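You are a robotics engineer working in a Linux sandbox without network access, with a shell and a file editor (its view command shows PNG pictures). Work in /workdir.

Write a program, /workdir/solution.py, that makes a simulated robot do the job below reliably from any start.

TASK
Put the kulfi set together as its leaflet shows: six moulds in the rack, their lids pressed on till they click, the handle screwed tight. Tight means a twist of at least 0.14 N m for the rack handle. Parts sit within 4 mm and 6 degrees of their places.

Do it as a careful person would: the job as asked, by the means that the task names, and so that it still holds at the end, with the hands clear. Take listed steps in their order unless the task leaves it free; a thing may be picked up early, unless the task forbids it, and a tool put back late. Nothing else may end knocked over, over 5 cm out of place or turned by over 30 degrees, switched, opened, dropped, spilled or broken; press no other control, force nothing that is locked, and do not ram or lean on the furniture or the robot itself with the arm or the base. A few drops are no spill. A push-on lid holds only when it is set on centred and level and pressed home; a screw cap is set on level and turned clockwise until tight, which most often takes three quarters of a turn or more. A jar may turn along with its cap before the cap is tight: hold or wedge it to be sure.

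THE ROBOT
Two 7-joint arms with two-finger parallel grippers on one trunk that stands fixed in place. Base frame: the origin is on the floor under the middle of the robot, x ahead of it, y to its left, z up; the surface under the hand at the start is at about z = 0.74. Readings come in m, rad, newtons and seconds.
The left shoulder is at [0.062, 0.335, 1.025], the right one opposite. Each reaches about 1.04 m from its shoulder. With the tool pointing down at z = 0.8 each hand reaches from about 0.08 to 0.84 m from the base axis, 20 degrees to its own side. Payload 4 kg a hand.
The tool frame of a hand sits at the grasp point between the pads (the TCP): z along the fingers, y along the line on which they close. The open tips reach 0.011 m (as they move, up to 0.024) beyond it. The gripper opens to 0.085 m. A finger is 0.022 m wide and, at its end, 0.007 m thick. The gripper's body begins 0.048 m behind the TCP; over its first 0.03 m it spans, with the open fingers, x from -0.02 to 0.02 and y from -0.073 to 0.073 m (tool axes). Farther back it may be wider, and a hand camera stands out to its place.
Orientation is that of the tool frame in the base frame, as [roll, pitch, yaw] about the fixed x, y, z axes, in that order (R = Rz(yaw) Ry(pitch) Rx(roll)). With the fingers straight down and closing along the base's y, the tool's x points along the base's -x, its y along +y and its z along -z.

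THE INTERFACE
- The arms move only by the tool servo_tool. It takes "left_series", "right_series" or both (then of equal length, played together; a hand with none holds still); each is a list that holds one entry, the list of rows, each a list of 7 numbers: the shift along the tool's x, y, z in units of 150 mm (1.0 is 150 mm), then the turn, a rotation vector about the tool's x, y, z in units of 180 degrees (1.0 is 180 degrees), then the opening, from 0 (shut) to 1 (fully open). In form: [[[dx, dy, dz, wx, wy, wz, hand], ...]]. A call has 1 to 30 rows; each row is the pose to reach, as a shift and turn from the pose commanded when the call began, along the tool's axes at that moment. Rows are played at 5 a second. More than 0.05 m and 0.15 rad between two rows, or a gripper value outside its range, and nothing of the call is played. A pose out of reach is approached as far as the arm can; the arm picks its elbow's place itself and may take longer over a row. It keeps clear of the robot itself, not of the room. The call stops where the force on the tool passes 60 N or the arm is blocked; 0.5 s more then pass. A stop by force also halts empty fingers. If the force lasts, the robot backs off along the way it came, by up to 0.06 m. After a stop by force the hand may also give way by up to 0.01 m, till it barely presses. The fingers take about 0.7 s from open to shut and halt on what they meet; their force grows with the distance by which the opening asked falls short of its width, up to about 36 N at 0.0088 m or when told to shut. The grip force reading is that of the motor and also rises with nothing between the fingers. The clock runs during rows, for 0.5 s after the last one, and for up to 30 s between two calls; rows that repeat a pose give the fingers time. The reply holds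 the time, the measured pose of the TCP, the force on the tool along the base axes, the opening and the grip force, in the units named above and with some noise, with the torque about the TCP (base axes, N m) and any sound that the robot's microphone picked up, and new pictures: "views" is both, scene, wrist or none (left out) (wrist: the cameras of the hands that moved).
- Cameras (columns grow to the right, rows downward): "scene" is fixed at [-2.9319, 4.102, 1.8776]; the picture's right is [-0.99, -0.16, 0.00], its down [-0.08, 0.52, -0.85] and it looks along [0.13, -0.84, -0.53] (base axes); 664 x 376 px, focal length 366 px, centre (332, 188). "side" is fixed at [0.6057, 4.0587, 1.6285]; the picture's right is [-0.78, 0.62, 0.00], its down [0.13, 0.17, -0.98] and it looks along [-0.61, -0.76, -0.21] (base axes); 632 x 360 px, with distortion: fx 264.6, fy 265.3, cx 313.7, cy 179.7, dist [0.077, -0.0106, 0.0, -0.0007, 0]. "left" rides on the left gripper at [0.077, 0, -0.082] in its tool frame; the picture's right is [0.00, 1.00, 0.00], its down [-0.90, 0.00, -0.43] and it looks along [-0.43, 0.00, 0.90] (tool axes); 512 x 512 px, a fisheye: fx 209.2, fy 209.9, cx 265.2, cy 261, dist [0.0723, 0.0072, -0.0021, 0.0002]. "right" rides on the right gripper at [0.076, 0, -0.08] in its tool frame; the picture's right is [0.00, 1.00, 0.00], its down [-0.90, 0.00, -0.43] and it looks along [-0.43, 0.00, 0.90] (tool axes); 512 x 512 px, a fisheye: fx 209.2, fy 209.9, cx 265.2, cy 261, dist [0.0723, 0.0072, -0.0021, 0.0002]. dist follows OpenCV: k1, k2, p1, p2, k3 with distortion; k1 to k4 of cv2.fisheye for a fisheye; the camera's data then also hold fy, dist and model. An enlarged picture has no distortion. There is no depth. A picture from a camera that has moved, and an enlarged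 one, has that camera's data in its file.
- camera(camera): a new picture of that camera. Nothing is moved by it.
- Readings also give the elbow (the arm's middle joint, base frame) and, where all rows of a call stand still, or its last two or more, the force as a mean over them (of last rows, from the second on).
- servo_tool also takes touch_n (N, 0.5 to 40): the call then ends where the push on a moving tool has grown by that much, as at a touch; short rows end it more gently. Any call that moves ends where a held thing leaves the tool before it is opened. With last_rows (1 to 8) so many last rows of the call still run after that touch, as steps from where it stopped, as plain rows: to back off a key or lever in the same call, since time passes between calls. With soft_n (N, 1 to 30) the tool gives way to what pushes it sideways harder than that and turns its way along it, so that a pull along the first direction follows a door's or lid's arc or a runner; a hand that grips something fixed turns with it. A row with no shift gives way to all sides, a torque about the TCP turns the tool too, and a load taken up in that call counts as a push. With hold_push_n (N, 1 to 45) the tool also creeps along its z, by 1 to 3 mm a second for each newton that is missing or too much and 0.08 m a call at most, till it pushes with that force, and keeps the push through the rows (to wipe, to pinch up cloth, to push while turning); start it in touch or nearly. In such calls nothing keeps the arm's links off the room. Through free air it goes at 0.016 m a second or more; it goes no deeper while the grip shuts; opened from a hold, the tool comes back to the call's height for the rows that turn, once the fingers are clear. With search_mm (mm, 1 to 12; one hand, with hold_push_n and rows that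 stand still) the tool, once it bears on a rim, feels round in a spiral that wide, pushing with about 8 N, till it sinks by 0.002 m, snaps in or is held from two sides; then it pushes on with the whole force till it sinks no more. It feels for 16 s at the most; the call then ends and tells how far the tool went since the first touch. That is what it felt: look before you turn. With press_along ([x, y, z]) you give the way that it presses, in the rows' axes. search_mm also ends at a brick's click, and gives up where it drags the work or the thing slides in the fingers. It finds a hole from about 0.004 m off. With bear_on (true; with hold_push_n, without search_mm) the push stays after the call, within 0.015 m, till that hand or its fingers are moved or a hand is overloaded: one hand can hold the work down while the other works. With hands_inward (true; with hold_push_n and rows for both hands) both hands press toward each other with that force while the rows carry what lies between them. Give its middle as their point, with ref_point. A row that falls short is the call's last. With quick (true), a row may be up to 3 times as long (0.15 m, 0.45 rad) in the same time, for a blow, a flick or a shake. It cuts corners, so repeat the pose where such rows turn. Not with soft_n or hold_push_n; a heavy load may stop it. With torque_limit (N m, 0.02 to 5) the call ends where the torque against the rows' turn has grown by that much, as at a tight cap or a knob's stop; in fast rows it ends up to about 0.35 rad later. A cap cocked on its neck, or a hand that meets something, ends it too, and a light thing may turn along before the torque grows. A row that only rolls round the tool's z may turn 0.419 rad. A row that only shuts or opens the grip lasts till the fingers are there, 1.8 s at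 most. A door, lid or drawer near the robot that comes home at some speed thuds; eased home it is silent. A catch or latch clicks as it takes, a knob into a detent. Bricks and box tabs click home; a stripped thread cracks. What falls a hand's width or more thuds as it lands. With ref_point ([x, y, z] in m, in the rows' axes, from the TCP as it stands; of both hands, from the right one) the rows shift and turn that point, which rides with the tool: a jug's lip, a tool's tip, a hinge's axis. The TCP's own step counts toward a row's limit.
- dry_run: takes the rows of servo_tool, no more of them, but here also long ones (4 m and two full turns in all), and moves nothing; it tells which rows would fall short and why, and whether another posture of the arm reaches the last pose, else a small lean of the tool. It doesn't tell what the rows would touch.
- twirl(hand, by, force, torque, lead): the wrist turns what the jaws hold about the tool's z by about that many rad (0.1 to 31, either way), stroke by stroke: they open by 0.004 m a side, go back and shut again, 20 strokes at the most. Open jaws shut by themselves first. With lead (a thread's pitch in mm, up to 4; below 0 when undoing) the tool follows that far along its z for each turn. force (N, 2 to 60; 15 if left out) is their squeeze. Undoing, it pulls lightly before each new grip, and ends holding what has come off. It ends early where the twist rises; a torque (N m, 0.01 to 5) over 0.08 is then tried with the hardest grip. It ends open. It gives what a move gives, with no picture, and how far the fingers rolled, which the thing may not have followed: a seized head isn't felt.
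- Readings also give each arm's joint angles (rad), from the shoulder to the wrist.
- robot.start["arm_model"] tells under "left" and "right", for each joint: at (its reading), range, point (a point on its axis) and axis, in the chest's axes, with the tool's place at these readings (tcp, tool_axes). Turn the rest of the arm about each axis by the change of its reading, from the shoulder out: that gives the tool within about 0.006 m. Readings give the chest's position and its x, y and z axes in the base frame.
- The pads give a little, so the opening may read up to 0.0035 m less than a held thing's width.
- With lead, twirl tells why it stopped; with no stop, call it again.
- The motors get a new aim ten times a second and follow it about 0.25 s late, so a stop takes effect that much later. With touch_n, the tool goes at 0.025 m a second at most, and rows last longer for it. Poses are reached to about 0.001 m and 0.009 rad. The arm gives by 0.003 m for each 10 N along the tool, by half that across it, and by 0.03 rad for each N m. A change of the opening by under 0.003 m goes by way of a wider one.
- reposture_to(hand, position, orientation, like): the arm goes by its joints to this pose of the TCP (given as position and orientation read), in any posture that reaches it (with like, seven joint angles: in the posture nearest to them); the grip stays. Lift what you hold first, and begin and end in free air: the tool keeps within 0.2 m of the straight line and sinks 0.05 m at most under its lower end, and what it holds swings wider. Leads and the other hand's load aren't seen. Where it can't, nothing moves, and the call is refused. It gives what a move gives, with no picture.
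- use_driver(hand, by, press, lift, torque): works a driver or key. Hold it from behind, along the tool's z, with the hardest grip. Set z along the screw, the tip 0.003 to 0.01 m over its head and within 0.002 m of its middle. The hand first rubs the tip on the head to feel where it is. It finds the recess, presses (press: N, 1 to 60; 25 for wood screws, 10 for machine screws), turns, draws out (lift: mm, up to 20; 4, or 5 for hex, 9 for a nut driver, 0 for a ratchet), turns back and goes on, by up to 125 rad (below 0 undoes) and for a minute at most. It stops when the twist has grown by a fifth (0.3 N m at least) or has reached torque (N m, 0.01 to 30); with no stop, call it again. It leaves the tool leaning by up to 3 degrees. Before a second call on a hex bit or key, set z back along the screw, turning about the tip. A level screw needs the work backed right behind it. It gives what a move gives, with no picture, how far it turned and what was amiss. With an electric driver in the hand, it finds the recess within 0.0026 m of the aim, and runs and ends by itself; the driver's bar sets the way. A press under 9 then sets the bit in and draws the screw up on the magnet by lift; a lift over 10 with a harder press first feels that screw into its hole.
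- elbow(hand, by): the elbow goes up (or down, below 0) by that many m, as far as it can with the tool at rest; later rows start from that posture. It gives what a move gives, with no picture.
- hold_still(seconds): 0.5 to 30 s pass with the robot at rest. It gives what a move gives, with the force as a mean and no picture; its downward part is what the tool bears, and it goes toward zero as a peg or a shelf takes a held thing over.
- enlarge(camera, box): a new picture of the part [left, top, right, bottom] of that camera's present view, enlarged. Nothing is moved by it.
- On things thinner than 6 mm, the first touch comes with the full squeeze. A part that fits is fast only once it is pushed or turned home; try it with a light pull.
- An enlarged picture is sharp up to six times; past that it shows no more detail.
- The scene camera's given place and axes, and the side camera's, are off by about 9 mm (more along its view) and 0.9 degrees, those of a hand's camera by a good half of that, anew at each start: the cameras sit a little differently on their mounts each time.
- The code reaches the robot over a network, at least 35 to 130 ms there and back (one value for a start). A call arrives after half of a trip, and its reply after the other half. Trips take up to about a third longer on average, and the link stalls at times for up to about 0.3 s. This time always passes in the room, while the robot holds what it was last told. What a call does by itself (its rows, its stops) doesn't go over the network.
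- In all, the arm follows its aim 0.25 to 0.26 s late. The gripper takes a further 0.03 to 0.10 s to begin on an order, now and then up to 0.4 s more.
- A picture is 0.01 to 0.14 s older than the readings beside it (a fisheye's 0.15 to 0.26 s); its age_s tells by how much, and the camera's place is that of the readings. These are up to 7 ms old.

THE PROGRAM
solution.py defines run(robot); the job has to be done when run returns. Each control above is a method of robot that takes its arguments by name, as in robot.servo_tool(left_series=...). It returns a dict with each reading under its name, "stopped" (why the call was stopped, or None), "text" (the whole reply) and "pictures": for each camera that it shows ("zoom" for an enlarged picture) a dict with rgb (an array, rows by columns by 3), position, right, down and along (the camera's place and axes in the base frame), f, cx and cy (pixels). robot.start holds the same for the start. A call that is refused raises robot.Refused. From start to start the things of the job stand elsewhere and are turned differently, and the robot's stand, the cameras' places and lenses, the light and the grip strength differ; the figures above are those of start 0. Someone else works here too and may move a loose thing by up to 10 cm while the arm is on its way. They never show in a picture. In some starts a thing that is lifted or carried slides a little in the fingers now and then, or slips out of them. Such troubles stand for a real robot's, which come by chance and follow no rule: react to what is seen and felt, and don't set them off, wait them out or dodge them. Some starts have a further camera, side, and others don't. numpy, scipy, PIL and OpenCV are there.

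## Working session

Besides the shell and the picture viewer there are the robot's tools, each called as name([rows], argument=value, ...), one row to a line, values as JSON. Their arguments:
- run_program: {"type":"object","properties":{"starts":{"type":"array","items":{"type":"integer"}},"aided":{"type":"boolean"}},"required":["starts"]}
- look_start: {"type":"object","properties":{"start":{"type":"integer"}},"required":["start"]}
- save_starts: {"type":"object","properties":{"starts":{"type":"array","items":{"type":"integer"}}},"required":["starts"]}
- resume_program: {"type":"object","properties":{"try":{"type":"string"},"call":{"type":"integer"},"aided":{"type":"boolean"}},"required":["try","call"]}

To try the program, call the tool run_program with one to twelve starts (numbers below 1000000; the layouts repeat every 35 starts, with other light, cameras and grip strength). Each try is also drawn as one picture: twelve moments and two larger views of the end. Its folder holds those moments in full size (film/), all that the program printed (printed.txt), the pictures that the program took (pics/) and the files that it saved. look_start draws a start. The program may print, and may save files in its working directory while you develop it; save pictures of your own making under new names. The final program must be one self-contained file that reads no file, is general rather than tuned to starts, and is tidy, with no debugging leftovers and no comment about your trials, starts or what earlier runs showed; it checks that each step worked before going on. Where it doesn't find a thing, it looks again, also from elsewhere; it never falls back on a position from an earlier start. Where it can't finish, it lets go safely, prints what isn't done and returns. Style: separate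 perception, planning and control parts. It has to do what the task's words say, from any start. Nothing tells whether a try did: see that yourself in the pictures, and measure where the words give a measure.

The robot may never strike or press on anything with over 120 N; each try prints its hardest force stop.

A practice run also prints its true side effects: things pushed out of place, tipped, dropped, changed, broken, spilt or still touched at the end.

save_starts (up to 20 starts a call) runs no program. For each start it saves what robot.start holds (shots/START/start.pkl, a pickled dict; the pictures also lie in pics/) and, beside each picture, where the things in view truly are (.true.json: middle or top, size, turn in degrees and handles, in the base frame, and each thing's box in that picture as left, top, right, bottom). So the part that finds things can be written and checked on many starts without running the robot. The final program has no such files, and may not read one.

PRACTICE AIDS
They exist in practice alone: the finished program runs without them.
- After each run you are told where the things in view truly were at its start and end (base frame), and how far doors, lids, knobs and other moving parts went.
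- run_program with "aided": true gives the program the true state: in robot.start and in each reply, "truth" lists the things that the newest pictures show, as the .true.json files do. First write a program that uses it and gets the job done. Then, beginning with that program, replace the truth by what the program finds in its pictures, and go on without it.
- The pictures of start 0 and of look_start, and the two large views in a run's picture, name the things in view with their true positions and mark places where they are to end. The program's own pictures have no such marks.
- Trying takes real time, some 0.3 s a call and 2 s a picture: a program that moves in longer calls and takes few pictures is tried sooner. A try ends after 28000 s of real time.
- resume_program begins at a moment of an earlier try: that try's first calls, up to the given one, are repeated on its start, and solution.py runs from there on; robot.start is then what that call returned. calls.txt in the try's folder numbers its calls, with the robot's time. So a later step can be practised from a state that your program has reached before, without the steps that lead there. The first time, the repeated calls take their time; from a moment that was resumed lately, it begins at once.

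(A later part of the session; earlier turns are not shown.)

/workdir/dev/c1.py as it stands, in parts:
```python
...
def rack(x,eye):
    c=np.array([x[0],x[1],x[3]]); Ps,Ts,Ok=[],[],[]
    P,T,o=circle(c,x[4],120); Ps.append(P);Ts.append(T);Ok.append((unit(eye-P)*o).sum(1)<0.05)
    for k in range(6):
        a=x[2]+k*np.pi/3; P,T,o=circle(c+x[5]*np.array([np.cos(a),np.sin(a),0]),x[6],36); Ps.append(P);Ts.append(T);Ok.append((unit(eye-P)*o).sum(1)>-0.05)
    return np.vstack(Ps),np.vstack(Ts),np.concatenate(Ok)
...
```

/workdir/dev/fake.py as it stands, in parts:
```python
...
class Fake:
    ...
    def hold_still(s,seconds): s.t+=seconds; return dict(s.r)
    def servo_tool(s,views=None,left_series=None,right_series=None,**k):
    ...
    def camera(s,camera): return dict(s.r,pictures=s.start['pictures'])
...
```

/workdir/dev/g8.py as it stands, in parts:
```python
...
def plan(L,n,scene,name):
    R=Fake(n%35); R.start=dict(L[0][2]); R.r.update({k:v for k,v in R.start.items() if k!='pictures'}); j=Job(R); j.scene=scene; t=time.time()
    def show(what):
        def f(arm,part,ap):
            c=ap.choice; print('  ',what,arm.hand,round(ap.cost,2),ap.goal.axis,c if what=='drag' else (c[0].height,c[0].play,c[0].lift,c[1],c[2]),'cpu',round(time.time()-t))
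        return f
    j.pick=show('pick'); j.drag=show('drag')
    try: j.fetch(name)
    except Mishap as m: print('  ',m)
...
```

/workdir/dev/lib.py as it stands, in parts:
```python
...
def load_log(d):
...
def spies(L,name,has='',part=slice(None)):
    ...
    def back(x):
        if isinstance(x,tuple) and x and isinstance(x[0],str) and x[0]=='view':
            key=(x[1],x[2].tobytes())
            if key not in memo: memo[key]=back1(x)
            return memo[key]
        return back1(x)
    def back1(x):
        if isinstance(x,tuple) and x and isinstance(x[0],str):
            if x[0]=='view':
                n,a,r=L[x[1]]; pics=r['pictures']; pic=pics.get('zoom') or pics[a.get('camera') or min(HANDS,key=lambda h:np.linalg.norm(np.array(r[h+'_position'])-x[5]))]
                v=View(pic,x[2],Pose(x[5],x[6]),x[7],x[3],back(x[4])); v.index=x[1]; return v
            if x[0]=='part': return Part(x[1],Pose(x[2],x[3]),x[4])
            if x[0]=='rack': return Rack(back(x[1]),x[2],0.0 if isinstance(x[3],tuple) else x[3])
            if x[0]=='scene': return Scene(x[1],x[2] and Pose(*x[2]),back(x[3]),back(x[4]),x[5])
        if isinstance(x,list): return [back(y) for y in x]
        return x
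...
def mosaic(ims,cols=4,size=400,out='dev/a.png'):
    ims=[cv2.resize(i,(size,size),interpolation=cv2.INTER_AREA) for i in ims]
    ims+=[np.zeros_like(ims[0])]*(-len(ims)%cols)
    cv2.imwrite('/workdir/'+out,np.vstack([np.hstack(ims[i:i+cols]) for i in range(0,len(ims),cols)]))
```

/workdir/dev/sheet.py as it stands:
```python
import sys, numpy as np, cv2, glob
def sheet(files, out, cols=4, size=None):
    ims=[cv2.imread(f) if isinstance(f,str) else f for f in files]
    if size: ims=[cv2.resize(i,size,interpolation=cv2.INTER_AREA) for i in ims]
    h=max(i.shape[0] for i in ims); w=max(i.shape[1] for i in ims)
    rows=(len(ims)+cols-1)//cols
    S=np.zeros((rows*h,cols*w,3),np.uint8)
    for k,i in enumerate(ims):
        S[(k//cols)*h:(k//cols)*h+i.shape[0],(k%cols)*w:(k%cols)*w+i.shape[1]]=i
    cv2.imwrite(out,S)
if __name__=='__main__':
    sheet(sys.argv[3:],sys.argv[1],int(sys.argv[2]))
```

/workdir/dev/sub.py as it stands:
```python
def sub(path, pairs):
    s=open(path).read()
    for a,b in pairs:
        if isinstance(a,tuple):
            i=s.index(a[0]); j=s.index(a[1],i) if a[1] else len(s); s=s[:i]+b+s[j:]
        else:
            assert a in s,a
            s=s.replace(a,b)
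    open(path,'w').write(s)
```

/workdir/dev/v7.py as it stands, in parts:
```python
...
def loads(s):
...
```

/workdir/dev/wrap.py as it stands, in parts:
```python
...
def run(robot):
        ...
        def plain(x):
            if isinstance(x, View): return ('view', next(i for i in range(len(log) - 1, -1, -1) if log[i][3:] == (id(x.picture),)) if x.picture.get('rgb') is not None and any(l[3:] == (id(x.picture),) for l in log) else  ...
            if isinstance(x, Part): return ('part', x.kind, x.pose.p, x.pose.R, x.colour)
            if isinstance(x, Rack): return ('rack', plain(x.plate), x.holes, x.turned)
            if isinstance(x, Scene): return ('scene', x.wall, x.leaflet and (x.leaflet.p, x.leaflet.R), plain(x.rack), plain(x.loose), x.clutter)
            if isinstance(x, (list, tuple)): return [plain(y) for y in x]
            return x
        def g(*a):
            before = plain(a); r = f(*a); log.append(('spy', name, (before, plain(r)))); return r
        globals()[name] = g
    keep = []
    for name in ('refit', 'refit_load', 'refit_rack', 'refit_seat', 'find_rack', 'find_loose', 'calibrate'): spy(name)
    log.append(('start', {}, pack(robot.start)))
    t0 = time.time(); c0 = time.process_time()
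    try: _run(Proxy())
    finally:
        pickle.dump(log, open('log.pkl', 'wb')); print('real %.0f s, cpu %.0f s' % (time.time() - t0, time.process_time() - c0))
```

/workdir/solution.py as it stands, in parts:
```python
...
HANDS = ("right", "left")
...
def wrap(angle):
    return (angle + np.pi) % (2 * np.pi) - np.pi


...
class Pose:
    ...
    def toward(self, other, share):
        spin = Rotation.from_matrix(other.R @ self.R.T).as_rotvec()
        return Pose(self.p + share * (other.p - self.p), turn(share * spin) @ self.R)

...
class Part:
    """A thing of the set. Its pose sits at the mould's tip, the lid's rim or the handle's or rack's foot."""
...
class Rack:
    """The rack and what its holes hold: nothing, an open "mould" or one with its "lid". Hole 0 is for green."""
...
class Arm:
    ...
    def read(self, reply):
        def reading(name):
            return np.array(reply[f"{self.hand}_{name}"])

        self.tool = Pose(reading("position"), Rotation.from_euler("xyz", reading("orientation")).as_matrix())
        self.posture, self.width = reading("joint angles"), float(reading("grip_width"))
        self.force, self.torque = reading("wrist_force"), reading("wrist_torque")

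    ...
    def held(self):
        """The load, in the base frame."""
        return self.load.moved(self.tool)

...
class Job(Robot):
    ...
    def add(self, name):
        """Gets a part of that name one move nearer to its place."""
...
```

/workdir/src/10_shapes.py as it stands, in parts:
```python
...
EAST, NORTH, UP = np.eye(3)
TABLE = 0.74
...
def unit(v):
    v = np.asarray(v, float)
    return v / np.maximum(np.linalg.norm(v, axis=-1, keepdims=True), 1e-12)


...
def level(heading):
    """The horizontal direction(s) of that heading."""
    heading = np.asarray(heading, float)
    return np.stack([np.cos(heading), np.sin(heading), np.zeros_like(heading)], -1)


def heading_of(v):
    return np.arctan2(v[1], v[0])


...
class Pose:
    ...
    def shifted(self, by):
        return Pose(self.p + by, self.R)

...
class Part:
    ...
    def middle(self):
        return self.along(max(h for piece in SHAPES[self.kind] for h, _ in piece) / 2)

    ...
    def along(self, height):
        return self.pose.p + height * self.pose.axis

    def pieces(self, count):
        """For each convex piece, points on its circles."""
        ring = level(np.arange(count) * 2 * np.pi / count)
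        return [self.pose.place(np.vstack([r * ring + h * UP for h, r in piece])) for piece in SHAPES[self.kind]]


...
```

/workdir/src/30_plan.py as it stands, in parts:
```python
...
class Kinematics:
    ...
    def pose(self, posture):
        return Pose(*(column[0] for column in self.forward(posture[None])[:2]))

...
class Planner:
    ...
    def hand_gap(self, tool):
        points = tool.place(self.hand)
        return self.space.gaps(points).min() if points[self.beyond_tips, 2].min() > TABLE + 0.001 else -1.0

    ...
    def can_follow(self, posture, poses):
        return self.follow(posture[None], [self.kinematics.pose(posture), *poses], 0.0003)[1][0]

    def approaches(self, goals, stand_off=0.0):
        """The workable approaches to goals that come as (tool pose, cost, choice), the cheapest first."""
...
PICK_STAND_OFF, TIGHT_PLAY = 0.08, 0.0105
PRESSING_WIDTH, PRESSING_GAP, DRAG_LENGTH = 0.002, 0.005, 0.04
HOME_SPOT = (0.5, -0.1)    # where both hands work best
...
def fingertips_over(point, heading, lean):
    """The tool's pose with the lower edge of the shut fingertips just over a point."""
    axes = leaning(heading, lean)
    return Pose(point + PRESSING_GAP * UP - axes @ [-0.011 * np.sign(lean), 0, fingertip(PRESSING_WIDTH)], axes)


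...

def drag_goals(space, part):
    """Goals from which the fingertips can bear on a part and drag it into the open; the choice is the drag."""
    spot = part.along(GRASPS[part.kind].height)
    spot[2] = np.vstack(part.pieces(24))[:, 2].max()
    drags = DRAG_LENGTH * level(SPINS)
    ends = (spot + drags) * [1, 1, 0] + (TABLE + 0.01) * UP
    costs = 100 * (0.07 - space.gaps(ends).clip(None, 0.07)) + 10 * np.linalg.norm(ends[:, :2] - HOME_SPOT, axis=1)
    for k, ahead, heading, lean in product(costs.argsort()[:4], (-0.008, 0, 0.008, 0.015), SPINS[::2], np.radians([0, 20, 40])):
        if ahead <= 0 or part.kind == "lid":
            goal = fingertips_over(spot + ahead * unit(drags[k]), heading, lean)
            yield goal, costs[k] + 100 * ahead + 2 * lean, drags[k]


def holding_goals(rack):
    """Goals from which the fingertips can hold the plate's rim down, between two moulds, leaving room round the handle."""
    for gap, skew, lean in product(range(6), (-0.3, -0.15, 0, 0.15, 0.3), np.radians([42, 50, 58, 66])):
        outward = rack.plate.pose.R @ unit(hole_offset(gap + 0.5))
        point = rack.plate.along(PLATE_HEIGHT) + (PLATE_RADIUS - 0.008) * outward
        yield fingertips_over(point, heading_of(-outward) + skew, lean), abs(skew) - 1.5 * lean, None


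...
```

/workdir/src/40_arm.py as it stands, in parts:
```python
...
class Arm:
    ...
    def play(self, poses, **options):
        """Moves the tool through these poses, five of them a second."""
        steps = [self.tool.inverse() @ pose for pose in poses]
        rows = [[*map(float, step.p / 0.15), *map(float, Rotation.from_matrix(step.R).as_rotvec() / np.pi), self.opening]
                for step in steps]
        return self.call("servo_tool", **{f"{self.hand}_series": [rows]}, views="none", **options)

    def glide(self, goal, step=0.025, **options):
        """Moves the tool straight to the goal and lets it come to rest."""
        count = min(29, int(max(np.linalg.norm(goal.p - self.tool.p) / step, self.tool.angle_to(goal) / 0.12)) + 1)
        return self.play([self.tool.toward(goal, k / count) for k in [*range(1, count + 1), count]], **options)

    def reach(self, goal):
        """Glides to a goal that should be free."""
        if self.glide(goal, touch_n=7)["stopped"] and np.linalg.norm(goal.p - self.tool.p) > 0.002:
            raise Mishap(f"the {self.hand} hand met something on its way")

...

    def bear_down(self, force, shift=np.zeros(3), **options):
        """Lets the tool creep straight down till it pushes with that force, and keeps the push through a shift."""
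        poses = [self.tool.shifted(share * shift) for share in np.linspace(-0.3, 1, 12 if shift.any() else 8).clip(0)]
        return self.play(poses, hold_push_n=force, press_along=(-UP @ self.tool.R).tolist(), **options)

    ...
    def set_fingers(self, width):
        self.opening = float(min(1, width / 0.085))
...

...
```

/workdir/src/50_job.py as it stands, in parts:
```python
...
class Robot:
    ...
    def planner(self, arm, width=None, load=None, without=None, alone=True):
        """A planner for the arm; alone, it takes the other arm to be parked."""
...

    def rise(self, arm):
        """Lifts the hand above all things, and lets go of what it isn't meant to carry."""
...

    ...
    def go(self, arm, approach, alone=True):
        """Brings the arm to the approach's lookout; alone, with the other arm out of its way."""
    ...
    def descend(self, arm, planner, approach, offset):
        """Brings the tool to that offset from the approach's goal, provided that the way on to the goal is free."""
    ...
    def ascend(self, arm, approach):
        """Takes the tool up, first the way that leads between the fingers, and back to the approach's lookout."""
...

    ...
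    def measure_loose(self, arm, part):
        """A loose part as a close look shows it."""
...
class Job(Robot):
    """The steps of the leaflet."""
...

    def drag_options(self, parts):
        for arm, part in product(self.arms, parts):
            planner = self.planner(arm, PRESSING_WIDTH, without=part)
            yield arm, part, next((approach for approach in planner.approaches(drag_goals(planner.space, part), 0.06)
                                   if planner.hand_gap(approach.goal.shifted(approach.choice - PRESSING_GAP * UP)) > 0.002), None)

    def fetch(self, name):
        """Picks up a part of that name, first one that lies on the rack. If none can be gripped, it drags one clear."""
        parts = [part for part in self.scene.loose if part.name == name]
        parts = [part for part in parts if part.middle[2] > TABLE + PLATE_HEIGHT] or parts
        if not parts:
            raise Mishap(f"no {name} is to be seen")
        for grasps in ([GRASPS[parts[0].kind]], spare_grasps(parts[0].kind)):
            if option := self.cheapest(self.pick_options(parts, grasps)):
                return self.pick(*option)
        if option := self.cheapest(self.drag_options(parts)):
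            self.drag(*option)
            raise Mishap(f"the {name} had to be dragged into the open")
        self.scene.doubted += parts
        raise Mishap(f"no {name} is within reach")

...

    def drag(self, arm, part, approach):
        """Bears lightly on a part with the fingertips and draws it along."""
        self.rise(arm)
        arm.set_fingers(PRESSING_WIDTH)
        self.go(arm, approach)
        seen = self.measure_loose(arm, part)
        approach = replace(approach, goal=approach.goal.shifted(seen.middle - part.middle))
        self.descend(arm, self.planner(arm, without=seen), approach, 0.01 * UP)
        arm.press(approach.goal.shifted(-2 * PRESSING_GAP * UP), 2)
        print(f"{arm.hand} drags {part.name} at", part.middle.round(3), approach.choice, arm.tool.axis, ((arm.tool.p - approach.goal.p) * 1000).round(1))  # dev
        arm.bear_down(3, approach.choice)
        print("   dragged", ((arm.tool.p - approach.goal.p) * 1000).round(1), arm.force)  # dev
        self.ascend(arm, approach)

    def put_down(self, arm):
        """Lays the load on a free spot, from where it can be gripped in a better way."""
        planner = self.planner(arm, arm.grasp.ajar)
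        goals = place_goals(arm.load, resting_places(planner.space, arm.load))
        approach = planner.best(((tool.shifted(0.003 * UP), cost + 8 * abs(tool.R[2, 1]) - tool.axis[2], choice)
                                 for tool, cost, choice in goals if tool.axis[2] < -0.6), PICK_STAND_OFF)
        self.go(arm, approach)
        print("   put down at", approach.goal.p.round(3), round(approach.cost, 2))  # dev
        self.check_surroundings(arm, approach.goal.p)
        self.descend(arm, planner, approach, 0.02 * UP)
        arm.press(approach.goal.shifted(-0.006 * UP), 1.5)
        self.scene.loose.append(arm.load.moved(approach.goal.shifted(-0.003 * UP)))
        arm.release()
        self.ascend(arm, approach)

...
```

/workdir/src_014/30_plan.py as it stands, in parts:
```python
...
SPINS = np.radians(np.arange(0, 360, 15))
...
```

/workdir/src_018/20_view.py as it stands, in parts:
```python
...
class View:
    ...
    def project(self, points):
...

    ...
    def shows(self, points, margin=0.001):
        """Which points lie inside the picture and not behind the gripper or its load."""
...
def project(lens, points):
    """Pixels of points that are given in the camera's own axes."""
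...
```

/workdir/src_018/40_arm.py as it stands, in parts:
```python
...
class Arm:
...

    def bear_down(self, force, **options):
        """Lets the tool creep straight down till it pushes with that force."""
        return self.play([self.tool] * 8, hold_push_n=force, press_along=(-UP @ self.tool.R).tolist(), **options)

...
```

```bash
cd /workdir/dev && sed -i 's/back(x\[3\]),back(x\[4\]),x\[5\])$/back(x[3]),back(x[4]),clutter=x[5])/' lib.py && grep -n "clutter" lib.py && python g8.py
```

```text
56:            if x[0]=='scene': return Scene(x[1],x[2] and Pose(*x[2]),back(x[3]),back(x[4]),clutter=x[5])
40 -2 32 [('mould', [0.648, -0.078, 0.752])]
   no mould is within reach
40 -1 29 [('mould', [0.649, -0.078, 0.752])]
   no mould is within reach
41 -6 19 [('handle', [0.492, -0.194, 0.827])]
   pick left 3.65 [-0.0649 -0.106  -0.9922] (0.038, 0.0105, 0, 68, array([ 0.8527, -0.5223, -0.    ])) cpu 5
41 -5 24 [('handle', [0.491, -0.195, 0.826])]
   pick right 3.56 [ 0.0196  0.0329 -0.9993] (0.074, 0.0105, 0.008, 56, array([ 0.8591, -0.5119,  0.    ])) cpu 5
44 0 32 [('mould', [0.729, -0.338, 0.752]), ('mould', [0.618, -0.35, 0.752]), ('mould', [0.614, -0.01, 0.752]), ('mould', [0.506, -0.385, 0.752]), ('mould', [0.507, -0.18, 0.805])]
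   pick right 1.95 [ 0.1462  0.1607 -0.9761] (0.076, 0.02, 0.0, 72, array([ 0.7396, -0.673 ,  0.    ])) cpu 3
44 1 32 [('mould', [0.5, -0.173, 0.805])]
   pick right 6.03 [ 0.1928  0.0916 -0.977 ] (0.076, 0.02, 0.0, 72, array([ 0.4291, -0.9032, -0.    ])) cpu 1
44 2 29 [('mould', [0.5, -0.172, 0.806])]
   pick right 5.98 [ 0.1861  0.0862 -0.9788] (0.076, 0.02, 0.0, 72, array([ 0.4203, -0.9074,  0.    ])) cpu 1
```

```bash
cd /workdir/dev && cat > g9.py <<'EOF'
from g8 import *
L=load_log('018_start40'); (views,scene,loads),old=spies(L,'find_loose','',slice(-1,None))[0]; scene.loose=old
part=[p for p in old if p.kind=='mould'][0]; print(part.pose.p,part.pose.axis,len(scene.clutter))
c=scene.clutter; print(c[np.linalg.norm(c[:,:2]-part.middle[:2],axis=1)<0.12])
R=Fake(5); R.start=dict(L[0][2]); j=Job(R); j.scene=scene
for arm in j.arms:
    pl=j.planner(arm,PRESSING_WIDTH,without=part); G=list(drag_goals(pl.space,part))
    g=np.array([pl.hand_gap(x[0]) for x in G]); print(arm.hand,len(G),(g>0.0025).sum(),g.max(),{tuple(x[2].round(3).tolist()) for x in G})
    A=list(pl.approaches(G,0.06)); print(len(A),[round(pl.hand_gap(a.goal.shifted(a.choice-0.005*UP)),4) for a in A[:10]])
EOF
python g9.py
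```

```text
[ 0.6913 -0.0767  0.7471] [-0.993  -0.0114  0.1177] 58
[]
right 288 0 -0.00021813315086760543 {(0.0, 0.04, 0.0), (-0.01, 0.039, 0.0), (-0.02, 0.035, 0.0), (0.01, 0.039, 0.0)}
0 []
left 288 0 -0.00021813315086760543 {(0.0, 0.04, 0.0), (-0.01, 0.039, 0.0), (-0.02, 0.035, 0.0), (0.01, 0.039, 0.0)}
0 []
```

```bash
cd /workdir/dev && cat > g10.py <<'EOF'
from lib import *
L=load_log('018_start40'); (views,scene,loads),old=spies(L,'find_loose','',slice(-1,None))[0]
c=scene.rack.plate.along(0.03); ims=[]
for v in sorted([v for v in views if v.shows(c[None])[0]],key=lambda v:unit(v.eye-c)[2])[:3]:
    u=v.project(c); ims.append(cv2.getRectSubPix(v.picture['rgb'],(130,130),tuple(map(float,u)))[...,::-1])
ims=[cv2.resize(i,(400,400),interpolation=cv2.INTER_CUBIC) for i in ims]
V=[a[0][0] for a,r in spies(L,'refit_rack') if 'dist' not in a[0][0].picture]
ims+=[v.picture['rgb'][...,::-1] for v in sorted(V,key=lambda v:unit(v.eye-c)[2])[:3]]
mosaic(ims,3,420)
EOF
python g10.py
```

```text
(no output)
```

View /workdir/dev/a.png

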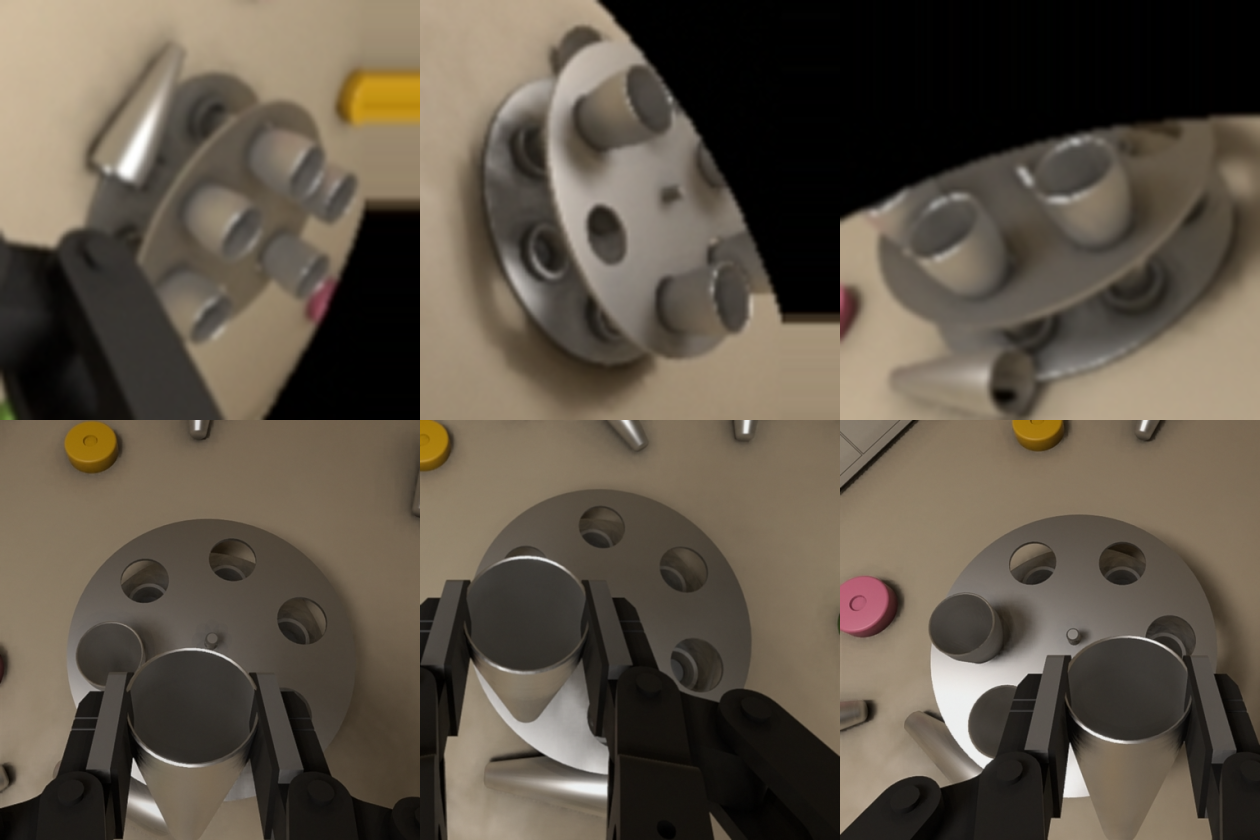

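```bash
cd /workdir && cat > dev/ed.py <<'EOF'
from sub import sub
sub('src/30_plan.py', [
(('def drag_goals(', 'def holding_goals('), '''def push_goals(space, part):
    """Goals from which the fingertips can push a part into the open; the choice is their shift."""
    points = np.vstack(part.pieces(12))
    for way, length in product(level(SPINS + heading_of(part.pose.axis)), (0.04, 0.08)):
        gaps = space.gaps(points + np.linspace(0, length, 9)[:, None, None] * way).min(1)
        if gaps.min() < gaps[0] - 0.004 or gaps[-1] < gaps[0] + 0.004:
            continue
        behind = part.middle - (((part.middle - points) @ way).max() + RUN_UP) * way - 0.012 * UP
        cost = 60 * max(0, 0.05 - gaps[-1]) + 5 * np.linalg.norm((part.middle + length * way)[:2] - HOME_SPOT)
        for aside, heading, lean in product((0, -0.006, 0.006), SPINS[::2] + heading_of(way), (0, 0.35, 0.7)):
            start = np.maximum(behind + aside * np.cross(UP, way), [-np.inf, -np.inf, TABLE])
            yield fingertips_over(start, heading, lean), cost + 50 * abs(aside) + lean, (length + RUN_UP) * way


'''),
('PRESSING_GAP, DRAG_LENGTH = 0.002, 0.005, 0.04', 'PRESSING_GAP, RUN_UP = 0.002, 0.005, 0.02'),
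])
sub('src/40_arm.py', [
('''    def bear_down(self, force, shift=np.zeros(3), **options):
        """Lets the tool creep straight down till it pushes with that force, and keeps the push through a shift."""
        poses = [self.tool.shifted(share * shift) for share in np.linspace(-0.3, 1, 12 if shift.any() else 8).clip(0)]
        return self.play(poses, hold_push_n''', '''    def bear_down(self, force, **options):
        """Lets the tool creep straight down till it pushes with that force."""
        return self.play([self.tool] * 8, hold_push_n'''),
])
sub('src/50_job.py', [
(('    def drag_options(', '    def fetch('), '''    def push_options(self, parts):
        for arm, part in product(self.arms, parts):
            around, through = (self.planner(arm, PRESSING_WIDTH, without=without) for without in (None, part))
            goals = [(goal, cost, shift) for goal, cost, shift in push_goals(through.space, part)
                     if all(through.hand_gap(goal.shifted(share * shift)) > 0.002 for share in (0.5, 1, 0.25, 0.75))]
            yield arm, part, next((approach for approach in around.approaches(goals, 0.06) if through.can_follow(
                approach.posture, [approach.hover, approach.goal, approach.goal.shifted(approach.choice)])), None)

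'''),
('it drags one clear', 'it pushes one clear'),
('self.drag_options(parts)', 'self.push_options(parts)'),
('self.drag(*option)', 'self.push(*option)'),
('had to be dragged into', 'had to be pushed into'),
(('    def drag(self', '    def put_down('), '''    def push(self, arm, part, approach):
        """Pushes a part along with the shut fingertips, and draws them back."""
        self.rise(arm)
        arm.set_fingers(PRESSING_WIDTH)
        self.go(arm, approach)
        self.measure_loose(arm, part)
        self.descend(arm, self.planner(arm), approach, 0.02 * UP)
        arm.reach(approach.goal)
        print(f"{arm.hand} pushes {part.name} at", part.middle.round(3), approach.choice, arm.tool.axis)  # dev
        arm.glide(approach.goal.shifted(approach.choice), touch_n=3)
        print("   pushed", ((arm.tool.p - approach.goal.p) * 1000).round(1), arm.force)  # dev
        arm.glide(approach.goal)
        self.ascend(arm, approach)

'''),
])
EOF
PYTHONPATH=dev python dev/ed.py && ./mk.sh && cd dev && sed -i "s/j.drag=show('drag')/j.push=show('drag')/" g8.py && cat > g9.py <<'EOF'
from g8 import *
for n in (40,41):
    L=load_log(f'018_start{n}'); 
    for k in ((-1,) if n==40 else (4,6)):
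        (views,scene,loads),old=spies(L,'find_loose','',slice(k,k+1 or None))[0]; scene.loose=old
        print([(p.middle,p.pose.axis) for p in old if p.kind=='mould'],scene.leaflet.p)
        plan(L,n,scene,'mould')
EOF
python g9.py; grep -n "" ../runs/018_start40/calls.txt | sed -n '1,3p'; for s in 40 41 44; do grep -c "" ../runs/018_start$s/calls.txt; done
```

```text
2009 solution.py
[(array([ 0.6486, -0.0772,  0.7522]), array([-0.993 , -0.0114,  0.1177]))] [ 0.864 -0.214  0.74 ]
   no mould is within reach
[(array([ 0.8391, -0.2785,  0.7522]), array([0.2873, 0.9506, 0.1177]))] [ 0.87  -0.168  0.74 ]
   pick right 8.48 [ 0.1998  0.0607 -0.978 ] (0.03, 0.0105, 0, 90, array([-0.9368,  0.3045, -0.1724])) cpu 3
[(array([ 0.8443, -0.275 ,  0.7522]), array([0.2464, 0.962 , 0.1177]))] [ 0.872 -0.17   0.74 ]
   pick right 8.73 [ 0.197   0.0692 -0.978 ] (0.03, 0.0105, 0, 90, array([-0.9489,  0.2642, -0.1724])) cpu 4
1:1 13.0 s reposture_to
2:2 18.1 s reposture_to
3:3 19.1 s hold_still
541
1077
590
```

```bash
cd /workdir/dev && cat > g11.py <<'EOF'
from g8 import *
L=load_log('018_start40'); (views,scene,loads),old=spies(L,'find_loose','',slice(-1,None))[0]; scene.loose=old
part=[p for p in old if p.kind=='mould'][0]
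R=Fake(5); R.start=dict(L[0][2]); j=Job(R); j.scene=scene
arm=j.arms[1]
around,through=(j.planner(arm,PRESSING_WIDTH,without=w) for w in (None,part)); G=list(push_goals(through.space,part))
ways={}
for g,c,s in G:
    ways.setdefault(tuple(s.round(3).tolist()),[]).append((min(through.hand_gap(g.shifted(k*s)) for k in (0,.25,.5,.75,1)),around.hand_gap(g)))
for k,v in ways.items(): print(k,max(v))
EOF
python g11.py
```

```text
(-0.06, -0.001, 0.0) (np.float64(0.0022993350472260005), np.float64(0.0039025439160947266))
(-0.1, -0.001, 0.0) (np.float64(-0.0016134135983696118), np.float64(0.006571817436350763))
(0.06, 0.001, 0.0) (np.float64(-0.0016332271360747358), np.float64(-0.00458487274761976))
(0.1, 0.001, 0.0) (np.float64(-0.0016331364579799806), np.float64(-0.00458487274761976))
(0.058, 0.016, 0.0) (np.float64(-0.011621394663481013), np.float64(-0.011255891382084812))
(0.096, 0.027, 0.0) (np.float64(-0.011934240621041606), np.float64(-0.011255891382084812))
(0.052, 0.031, 0.0) (np.float64(-0.021793034505637854), np.float64(-0.021793034505637854))
(0.086, 0.051, 0.0) (np.float64(-0.021793034505637854), np.float64(-0.021793034505637854))
(0.042, 0.043, 0.0) (np.float64(-0.031202971982356664), np.float64(-0.031202971982356664))
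(0.07, 0.072, 0.0) (np.float64(-0.031202971982356664), np.float64(-0.031202971982356664))
(0.029, 0.052, 0.0) (np.float64(-0.039406272871526205), np.float64(-0.039406272871526205))
(0.049, 0.087, 0.0) (np.float64(-0.039406272871526205), np.float64(-0.039406272871526205))
(0.015, 0.058, 0.0) (np.float64(-0.03763883203273864), np.float64(-0.03763883203273864))
(0.025, 0.097, 0.0) (np.float64(-0.03763883203273864), np.float64(-0.03763883203273864))
(-0.001, 0.06, 0.0) (np.float64(-0.025010160564111525), np.float64(-0.025010160564111525))
(-0.001, 0.1, 0.0) (np.float64(-0.025010160564111525), np.float64(-0.025010160564111525))
(-0.016, 0.058, 0.0) (np.float64(-0.020889662134838477), np.float64(-0.020889662134838477))
(-0.027, 0.096, 0.0) (np.float64(-0.020889662134838477), np.float64(-0.020889662134838477))
(-0.031, 0.052, 0.0) (np.float64(-0.017323820617834218), np.float64(-0.017323820617834218))
(-0.051, 0.086, 0.0) (np.float64(-0.017323820617834218), np.float64(-0.017323820617834218))
(-0.043, 0.042, 0.0) (np.float64(-0.008465913079636789), np.float64(-0.008465913079636789))
(-0.072, 0.07, 0.0) (np.float64(-0.008465913079636789), np.float64(-0.008465913079636789))
(-0.052, 0.029, 0.0) (np.float64(0.0004951058289189014), np.float64(0.0051582523700084565))
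(-0.087, 0.049, 0.0) (np.float64(0.0005457976420731037), np.float64(0.0051582523700084565))
(-0.058, 0.015, 0.0) (np.float64(0.0028454349823458652), np.float64(0.007266457847004182))
(-0.097, 0.025, 0.0) (np.float64(0.0028232266805033462), np.float64(0.007266457847004182))
```

```bash
cd /workdir && python - <<'EOF'
import sys; sys.path.insert(0,'dev')
from sub import sub
sub('src/30_plan.py',[('''        for aside, heading, lean in product((0, -0.006, 0.006), SPINS[::2] + heading_of(way), (0, 0.35, 0.7)):
''','''        for aside, heading, lean in product((0, -0.006, 0.006, -0.012, 0.012), SPINS[::2] + heading_of(way), (0, 0.3, 0.6)):
''')])
EOF
cd dev && cat >> g11.py <<'EOF'
for arm in j.arms:
    t=time.time()
    around,through=(j.planner(arm,PRESSING_WIDTH,without=w) for w in (None,part))
    goals=[(g,c,s) for g,c,s in G if all(through.hand_gap(g.shifted(k*s))>0.002 for k in (0.5,1,.25,.75))]
    A=list(around.approaches(goals,0.06)); print(arm.hand,len(G),len(goals),len(A),time.time()-t)
    for a in A[:6]: print(round(a.cost,2),a.goal.p,a.goal.axis,a.choice,through.can_follow(a.posture,[a.hover,a.goal,a.goal.shifted(a.choice)]))
EOF
python g11.py | tail -n +27
```

```text
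right 4680 34 10 3.302386999130249
2.8 [ 0.7065 -0.096   0.7701] [ 0.  0. -1.] [-0.0872  0.049   0.    ] True
2.94 [ 0.7065 -0.096   0.7701] [ 0.  0. -1.] [-0.0872  0.049   0.    ] True
3.53 [ 0.7124 -0.0811  0.7701] [ 0.  0. -1.] [-0.0969  0.0248  0.    ] True
3.76 [ 0.7124 -0.0811  0.7701] [ 0.  0. -1.] [-0.0969  0.0248  0.    ] True
4.38 [ 0.7065 -0.096   0.7701] [ 0.  0. -1.] [-0.0523  0.0294  0.    ] True
4.47 [ 0.7124 -0.0811  0.7701] [ 0.  0. -1.] [-0.0581  0.0149  0.    ] True
left 4680 34 6 3.3969874382019043
3.31 [ 0.7064 -0.091   0.7719] [ 0.0065 -0.5646 -0.8253] [-0.0872  0.049   0.    ] True
4.17 [ 0.711  -0.0764  0.7719] [ 0.1524 -0.5437 -0.8253] [-0.0969  0.0248  0.    ] True
4.89 [ 0.7064 -0.091   0.7719] [ 0.0065 -0.5646 -0.8253] [-0.0523  0.0294  0.    ] True
5.11 [ 0.711  -0.0764  0.7719] [ 0.1524 -0.5437 -0.8253] [-0.0581  0.0149  0.    ] True
5.23 [ 0.7117 -0.0595  0.7719] [ 0.0065 -0.5646 -0.8253] [-0.1    -0.0011  0.    ] True
5.5 [ 0.7117 -0.0595  0.7719] [ 0.0065 -0.5646 -0.8253] [-0.06   -0.0007  0.    ] True
```

```bash
cd /workdir && cat dev/e4.py | head -40; grep -n mount runs/018_start4[014]/printed.txt
```

```text
def run(robot):
    np.set_printoptions(precision=3, suppress=True, linewidth=170)
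    class A(Arm):
        def __init__(s, robot, hand):
            s.robot, s.hand, s.load, s.opening = robot, hand, None, 0.0
            s.read(robot.start)
    arm = A(robot, 'right')
    handle = Part('handle', Pose(np.array([0.6488, -0.0855, 0.794])))
    start = arm.tool
    print(start.p, arm.width)
    a = 0.0
    for k in range(24):
        steps = spaced(a, a + (0.3 if k == 0 else 0.05), 0.025); a = steps[-1]
        r = arm.play([screwed(start, handle, s) for s in steps])
        t0 = (arm.torque + np.cross(arm.tool.p - handle.pose.p, arm.force))[2]
        tw = arm.twist_about(handle)
        print(round(a, 2), round(arm.tool.angle_to(start), 3), 'twist', round(t0, 3), round(tw, 3), r.get('heard'), r['stopped'], arm.force, r['left_wrist_force'], r['left_wrist_torque'])
    print(r['text'])
runs/018_start40/printed.txt:2:   mount right [-3.1366 -7.4688 -7.3584 -1.4177  1.9342 -4.6558] [ 0.6197 -0.1727  0.74  ] 0.8988566606103555
runs/018_start40/printed.txt:3:   mount left [-1.2082  0.6243 -4.4739  4.6096 -2.3316  4.1677] [ 0.6197 -0.1726  0.74  ] 0.8388056076998269
runs/018_start41/printed.txt:2:   mount right [  3.3651   6.0838  -3.9601 -11.8971   2.1046  13.6335] [ 0.499  -0.1814  0.74  ] 0.8859508122209083
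runs/018_start41/printed.txt:3:   mount left [ 4.4621 -0.9299 -0.7092 -3.0155  0.8161  1.1432] [ 0.4992 -0.1815  0.74  ] 0.8174185184832705
runs/018_start44/printed.txt:2:   mount right [-4.7409 -1.5744 -3.9948  7.4388 -0.745  -9.4922] [ 0.5667 -0.1818  0.74  ] 0.8907813040885952
runs/018_start44/printed.txt:3:   mount left [ 8.2403  1.35   11.3497 -5.1066 -2.5934 -1.1518] [ 0.5667 -0.1817  0.74  ] 0.8424914121374837
```

```bash
cd /workdir && cat > dev/mkresume.py <<'EOF'
"""solution.py for resume_program: python dev/mkresume.py RUN CALL STEPS"""
from lib import *
run_,call,steps=sys.argv[1],int(sys.argv[2]),int(sys.argv[3])
L=pickle.load(open(f'/workdir/runs/{run_}/log.pkl','rb')); k=0; mounts=[]; rack=scene=None
for n,a,r,*_ in L:
    if n=='spy':
        if a=='calibrate' and r[1][2]>=0.5: mounts.append(r[1][0].tolist())
        if a=='refit_rack': rack=r[1][0]
        if a=='find_loose': scene=r[0][-2]
    elif n!='start':
        k+=1
        if k>call: break
holes=tuple(sys.argv[4].split(',')) if len(sys.argv)>4 else rack[2]
print(holes,rack[1][2])
st=L[0][2]; plain=lambda x: json.loads(json.dumps(x,default=lambda v:v.tolist()))
code=f'''

_Job = Job
class Job(_Job):
    def __init__(s, robot):
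        start = dict(robot.start, arm_model={plain(st['arm_model'])!r}); start['chest position'] = {plain(st['chest position'])!r}
        start.update({{k: v for k, v in robot.hold_still(seconds=0.5).items() if k.startswith(('left_', 'right_'))}})
        start['pictures'] = {{h: robot.camera(camera=h)['pictures'][h] for h in HANDS}}
        robot.start = start
        _Job.__init__(s, robot)
        for arm, m in zip(s.arms, {mounts[:2]!r}): arm.mount = np.array(m); s.calibrated.add(arm)
        s.scene.rack = Rack(Part('rack', Pose(np.array({rack[1][2].tolist()!r}), np.array({rack[1][3].tolist()!r}))), {holes!r})
        s.scene.wall, s.setbacks = {float(scene[1])!r}, 1
        s.clicked = {{h for h, c in enumerate(s.scene.rack.holes) if c == 'lid'}}
        s.count = len(_Job.left_to_do(s))
    def left_to_do(s):
        steps = _Job.left_to_do(s)
        return steps if len(steps) > s.count - {steps} else []
'''
src=''.join(open(f).read() for f in sorted(glob.glob('/workdir/src/*.py')))
open('/workdir/solution.py','w').write(src+open('/workdir/dev/wrap.py').read()+code)
EOF
python - <<'EOF'
import pickle
L=pickle.load(open('runs/018_start40/log.pkl','rb')); k=0
for n,a,r,*_ in L:
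    if n=='spy' and a=='find_loose': print(k,end=' ')
    if n=='spy' and a=='refit_seat' and k<300 and r[0][2]=='mould': last=k; print('s%d'%k,end=' ')
    elif n not in('start','spy'): k+=1
EOF
```

```text
48 s89 s89 s89 s89 s89 s89 89 s117 s145 s172 s200 s251 s274 s274 s274 s274 s274 s274 274 s297 s297 s297 s297 s297 s297 297 320 346 369 394 417 442 466 492 515 540 
```

```bash
cd /workdir && python dev/mkresume.py 018_start40 251 1 mould,mould,,mould,mould,mould && python -m py_compile solution.py
```

```text
('mould', 'mould', '', 'mould', 'mould', 'mould') [ 0.6198 -0.1727  0.74  ]
```

resume_program(try="018_start40", call=251)

```text
start 40: the program ran to its end; ended at 672 s after 50 calls; force stops 0; side effects: none; picture: runs/019_start40/film.png
truly, at the start (base frame, m): kulfi rack middle [0.62, -0.173, 0.773], turned -88.0 degrees; kulfi mould middle [0.449, -0.014, 0.752], turned 175.0 degrees; kulfi mould middle [0.485, -0.38, 0.752], turned -32.0 degrees; kulfi mould middle [0.575, 0.018, 0.752], turned 153.0 degrees; kulfi mould middle [0.6, -0.361, 0.752], turned 7.0 degrees; kulfi mould middle [0.66, -0.009, 0.752], turned 169.0 degrees; kulfi mould middle [0.692, -0.399, 0.752], turned -10.0 degrees; green mould lid middle [0.67, 0.086, 0.747], turned 169.0 degrees; yellow mould lid middle [0.763, -0.319, 0.747], turned -6.0 degrees; pink mould lid middle [0.773, -0.118, 0.747], turned 76.0 degrees; green mould lid middle [0.423, -0.18, 0.747], turned 34.0 degrees; yellow mould lid middle [0.487, 0.076, 0.747], turned -5.0 degrees; pink mould lid middle [0.618, -0.485, 0.747], turned 92.0 degrees; rack handle middle [0.399, -0.383, 0.783], turned 46.0 degrees; crown cover middle [0.715, 0.205, 0.747], turned -90.0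 degrees; pan support middle [0.595, 0.33, 0.766], turned -90.0 degrees
truly, at the end (base frame, m): kulfi rack middle [0.619, -0.173, 0.773], turned -88.0 degrees; kulfi mould middle [0.667, -0.142, 0.787], turned -71.0 degrees; kulfi mould middle [0.567, -0.147, 0.787], turned -42.0 degrees; kulfi mould middle [0.571, -0.203, 0.787], turned 36.0 degrees; kulfi mould middle [0.617, -0.116, 0.787], turned -55.0 degrees; kulfi mould middle [0.733, -0.024, 0.752], turned 126.0 degrees; kulfi mould middle [0.623, -0.23, 0.787], turned 62.0 degrees; green mould lid middle [0.67, 0.086, 0.747], turned 169.0 degrees; yellow mould lid middle [0.763, -0.319, 0.747], turned -6.0 degrees; pink mould lid middle [0.773, -0.118, 0.747], turned 76.0 degrees; green mould lid middle [0.423, -0.18, 0.747], turned 34.0 degrees; yellow mould lid middle [0.487, 0.076, 0.747], turned -5.0 degrees; pink mould lid middle [0.618, -0.485, 0.747], turned 92.0 degrees; rack handle middle [0.399, -0.383, 0.783], turned 46.0 degrees; pan support middle [0.595, 0.33, 0.766], turned -90.0 degrees
   rack quality 0.25 0.68
   rack 0.86 [ 0.5 -0.7  0. ] 0.2
   hole 0 0.82 0.27 'mould';   hole 1 0.83 0.26 'mould';   hole 2 0.22 0.2 '';   hole 3 0.73 0.34 'mould';   hole 4 0.18 0.12 'mould';   hole 5 0.84 0.34 'mould';   handle 0.14 False
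   survey -0.5419999999999998 [ 0.6195 -0.1725  0.74  ] [('handle', [0.398, -0.383, 0.783]), ('pink lid', [0.619, -0.484, 0.747]), ('green lid', [0.67, 0.086, 0.747]), ('green lid', [0.424, -0.18, 0.747]), ('yellow lid', [0.763, -0.318, 0.747]), ('mould', [0.843, 0.051, 0.752]), ('yellow lid', [0.488, 0.076, 0.747]), ('pink lid', [0.774, -0.117, 0.747])] 58
left picks mould at [0.843 0.051 0.752] slant 48 tilt -10.0 cost 4.92
   part 0.55 [-0.2  0.4  0. ]
   load 0.78 [-2.9 -0.3  3.8] [-0.9 -0.1 -0.9]
   rack 0.79 [ 0.2 -0.4  0. ] 0.8
   load 0.86 [ 0.4 -0.2 -0.4] [-0.  0. -0.]
   in [ 1.6  0.3 -1.7] [ 0.   0.  -0.2]
   seat mould 2 0.69 [ 0.8  1.4 -0.1]
Done; the handle was tightened with 0.00 N m.
real 214 s, cpu 98 s
```

```bash
cd /workdir && cat > dev/chaos.py <<'EOF'


# ---- development only: lets a few loads fall, to test the recovery
PATIENCE = 5
_line_up, _chaos = Job.line_up, {}
def line_up(self, arm, approach):
    if not _chaos:
        rnd = _chaos['rnd'] = np.random.default_rng(int(arm.robot.start['left_position'][0] * 1e4) + 1)
        _chaos.update(mould=set(rnd.choice(range(3, 9), 3, replace=False)), lid=set(rnd.choice(range(1, 8), 2, replace=False)), handle={1}, n={})
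    kind, rnd = arm.load.kind, _chaos['rnd']
    _chaos['n'][kind] = _chaos['n'].get(kind, 0) + 1
    if _chaos['n'][kind] in _chaos[kind]:
        self.go(arm, approach)
        arm.glide(arm.tool.toward(approach.hover, rnd.uniform(0, 1)).shifted(rnd.normal(0, 0.02, 3) * [1, 1, 0]))
        print('CHAOS drops', arm.load.name, arm.held().middle.round(3))
        row = [0.0] * 6
        arm.robot.servo_tool(**{arm.hand + '_series': [[row + [min(1, (arm.width + 0.012) / 0.085)]] * 4 + [row + [0.0]] * 3]}, views='none')
    return _line_up(self, arm, approach)
Job.line_up = line_up
Job.screw = lambda self: self.twists.append(0.2)
EOF
sed -i "s/'calibrate'): spy/'calibrate', 'find_on_rack'): spy/" dev/wrap.py
cat src/*.py dev/wrap.py dev/chaos.py > solution.py && python -m py_compile solution.py
```

```text
(no output)
```

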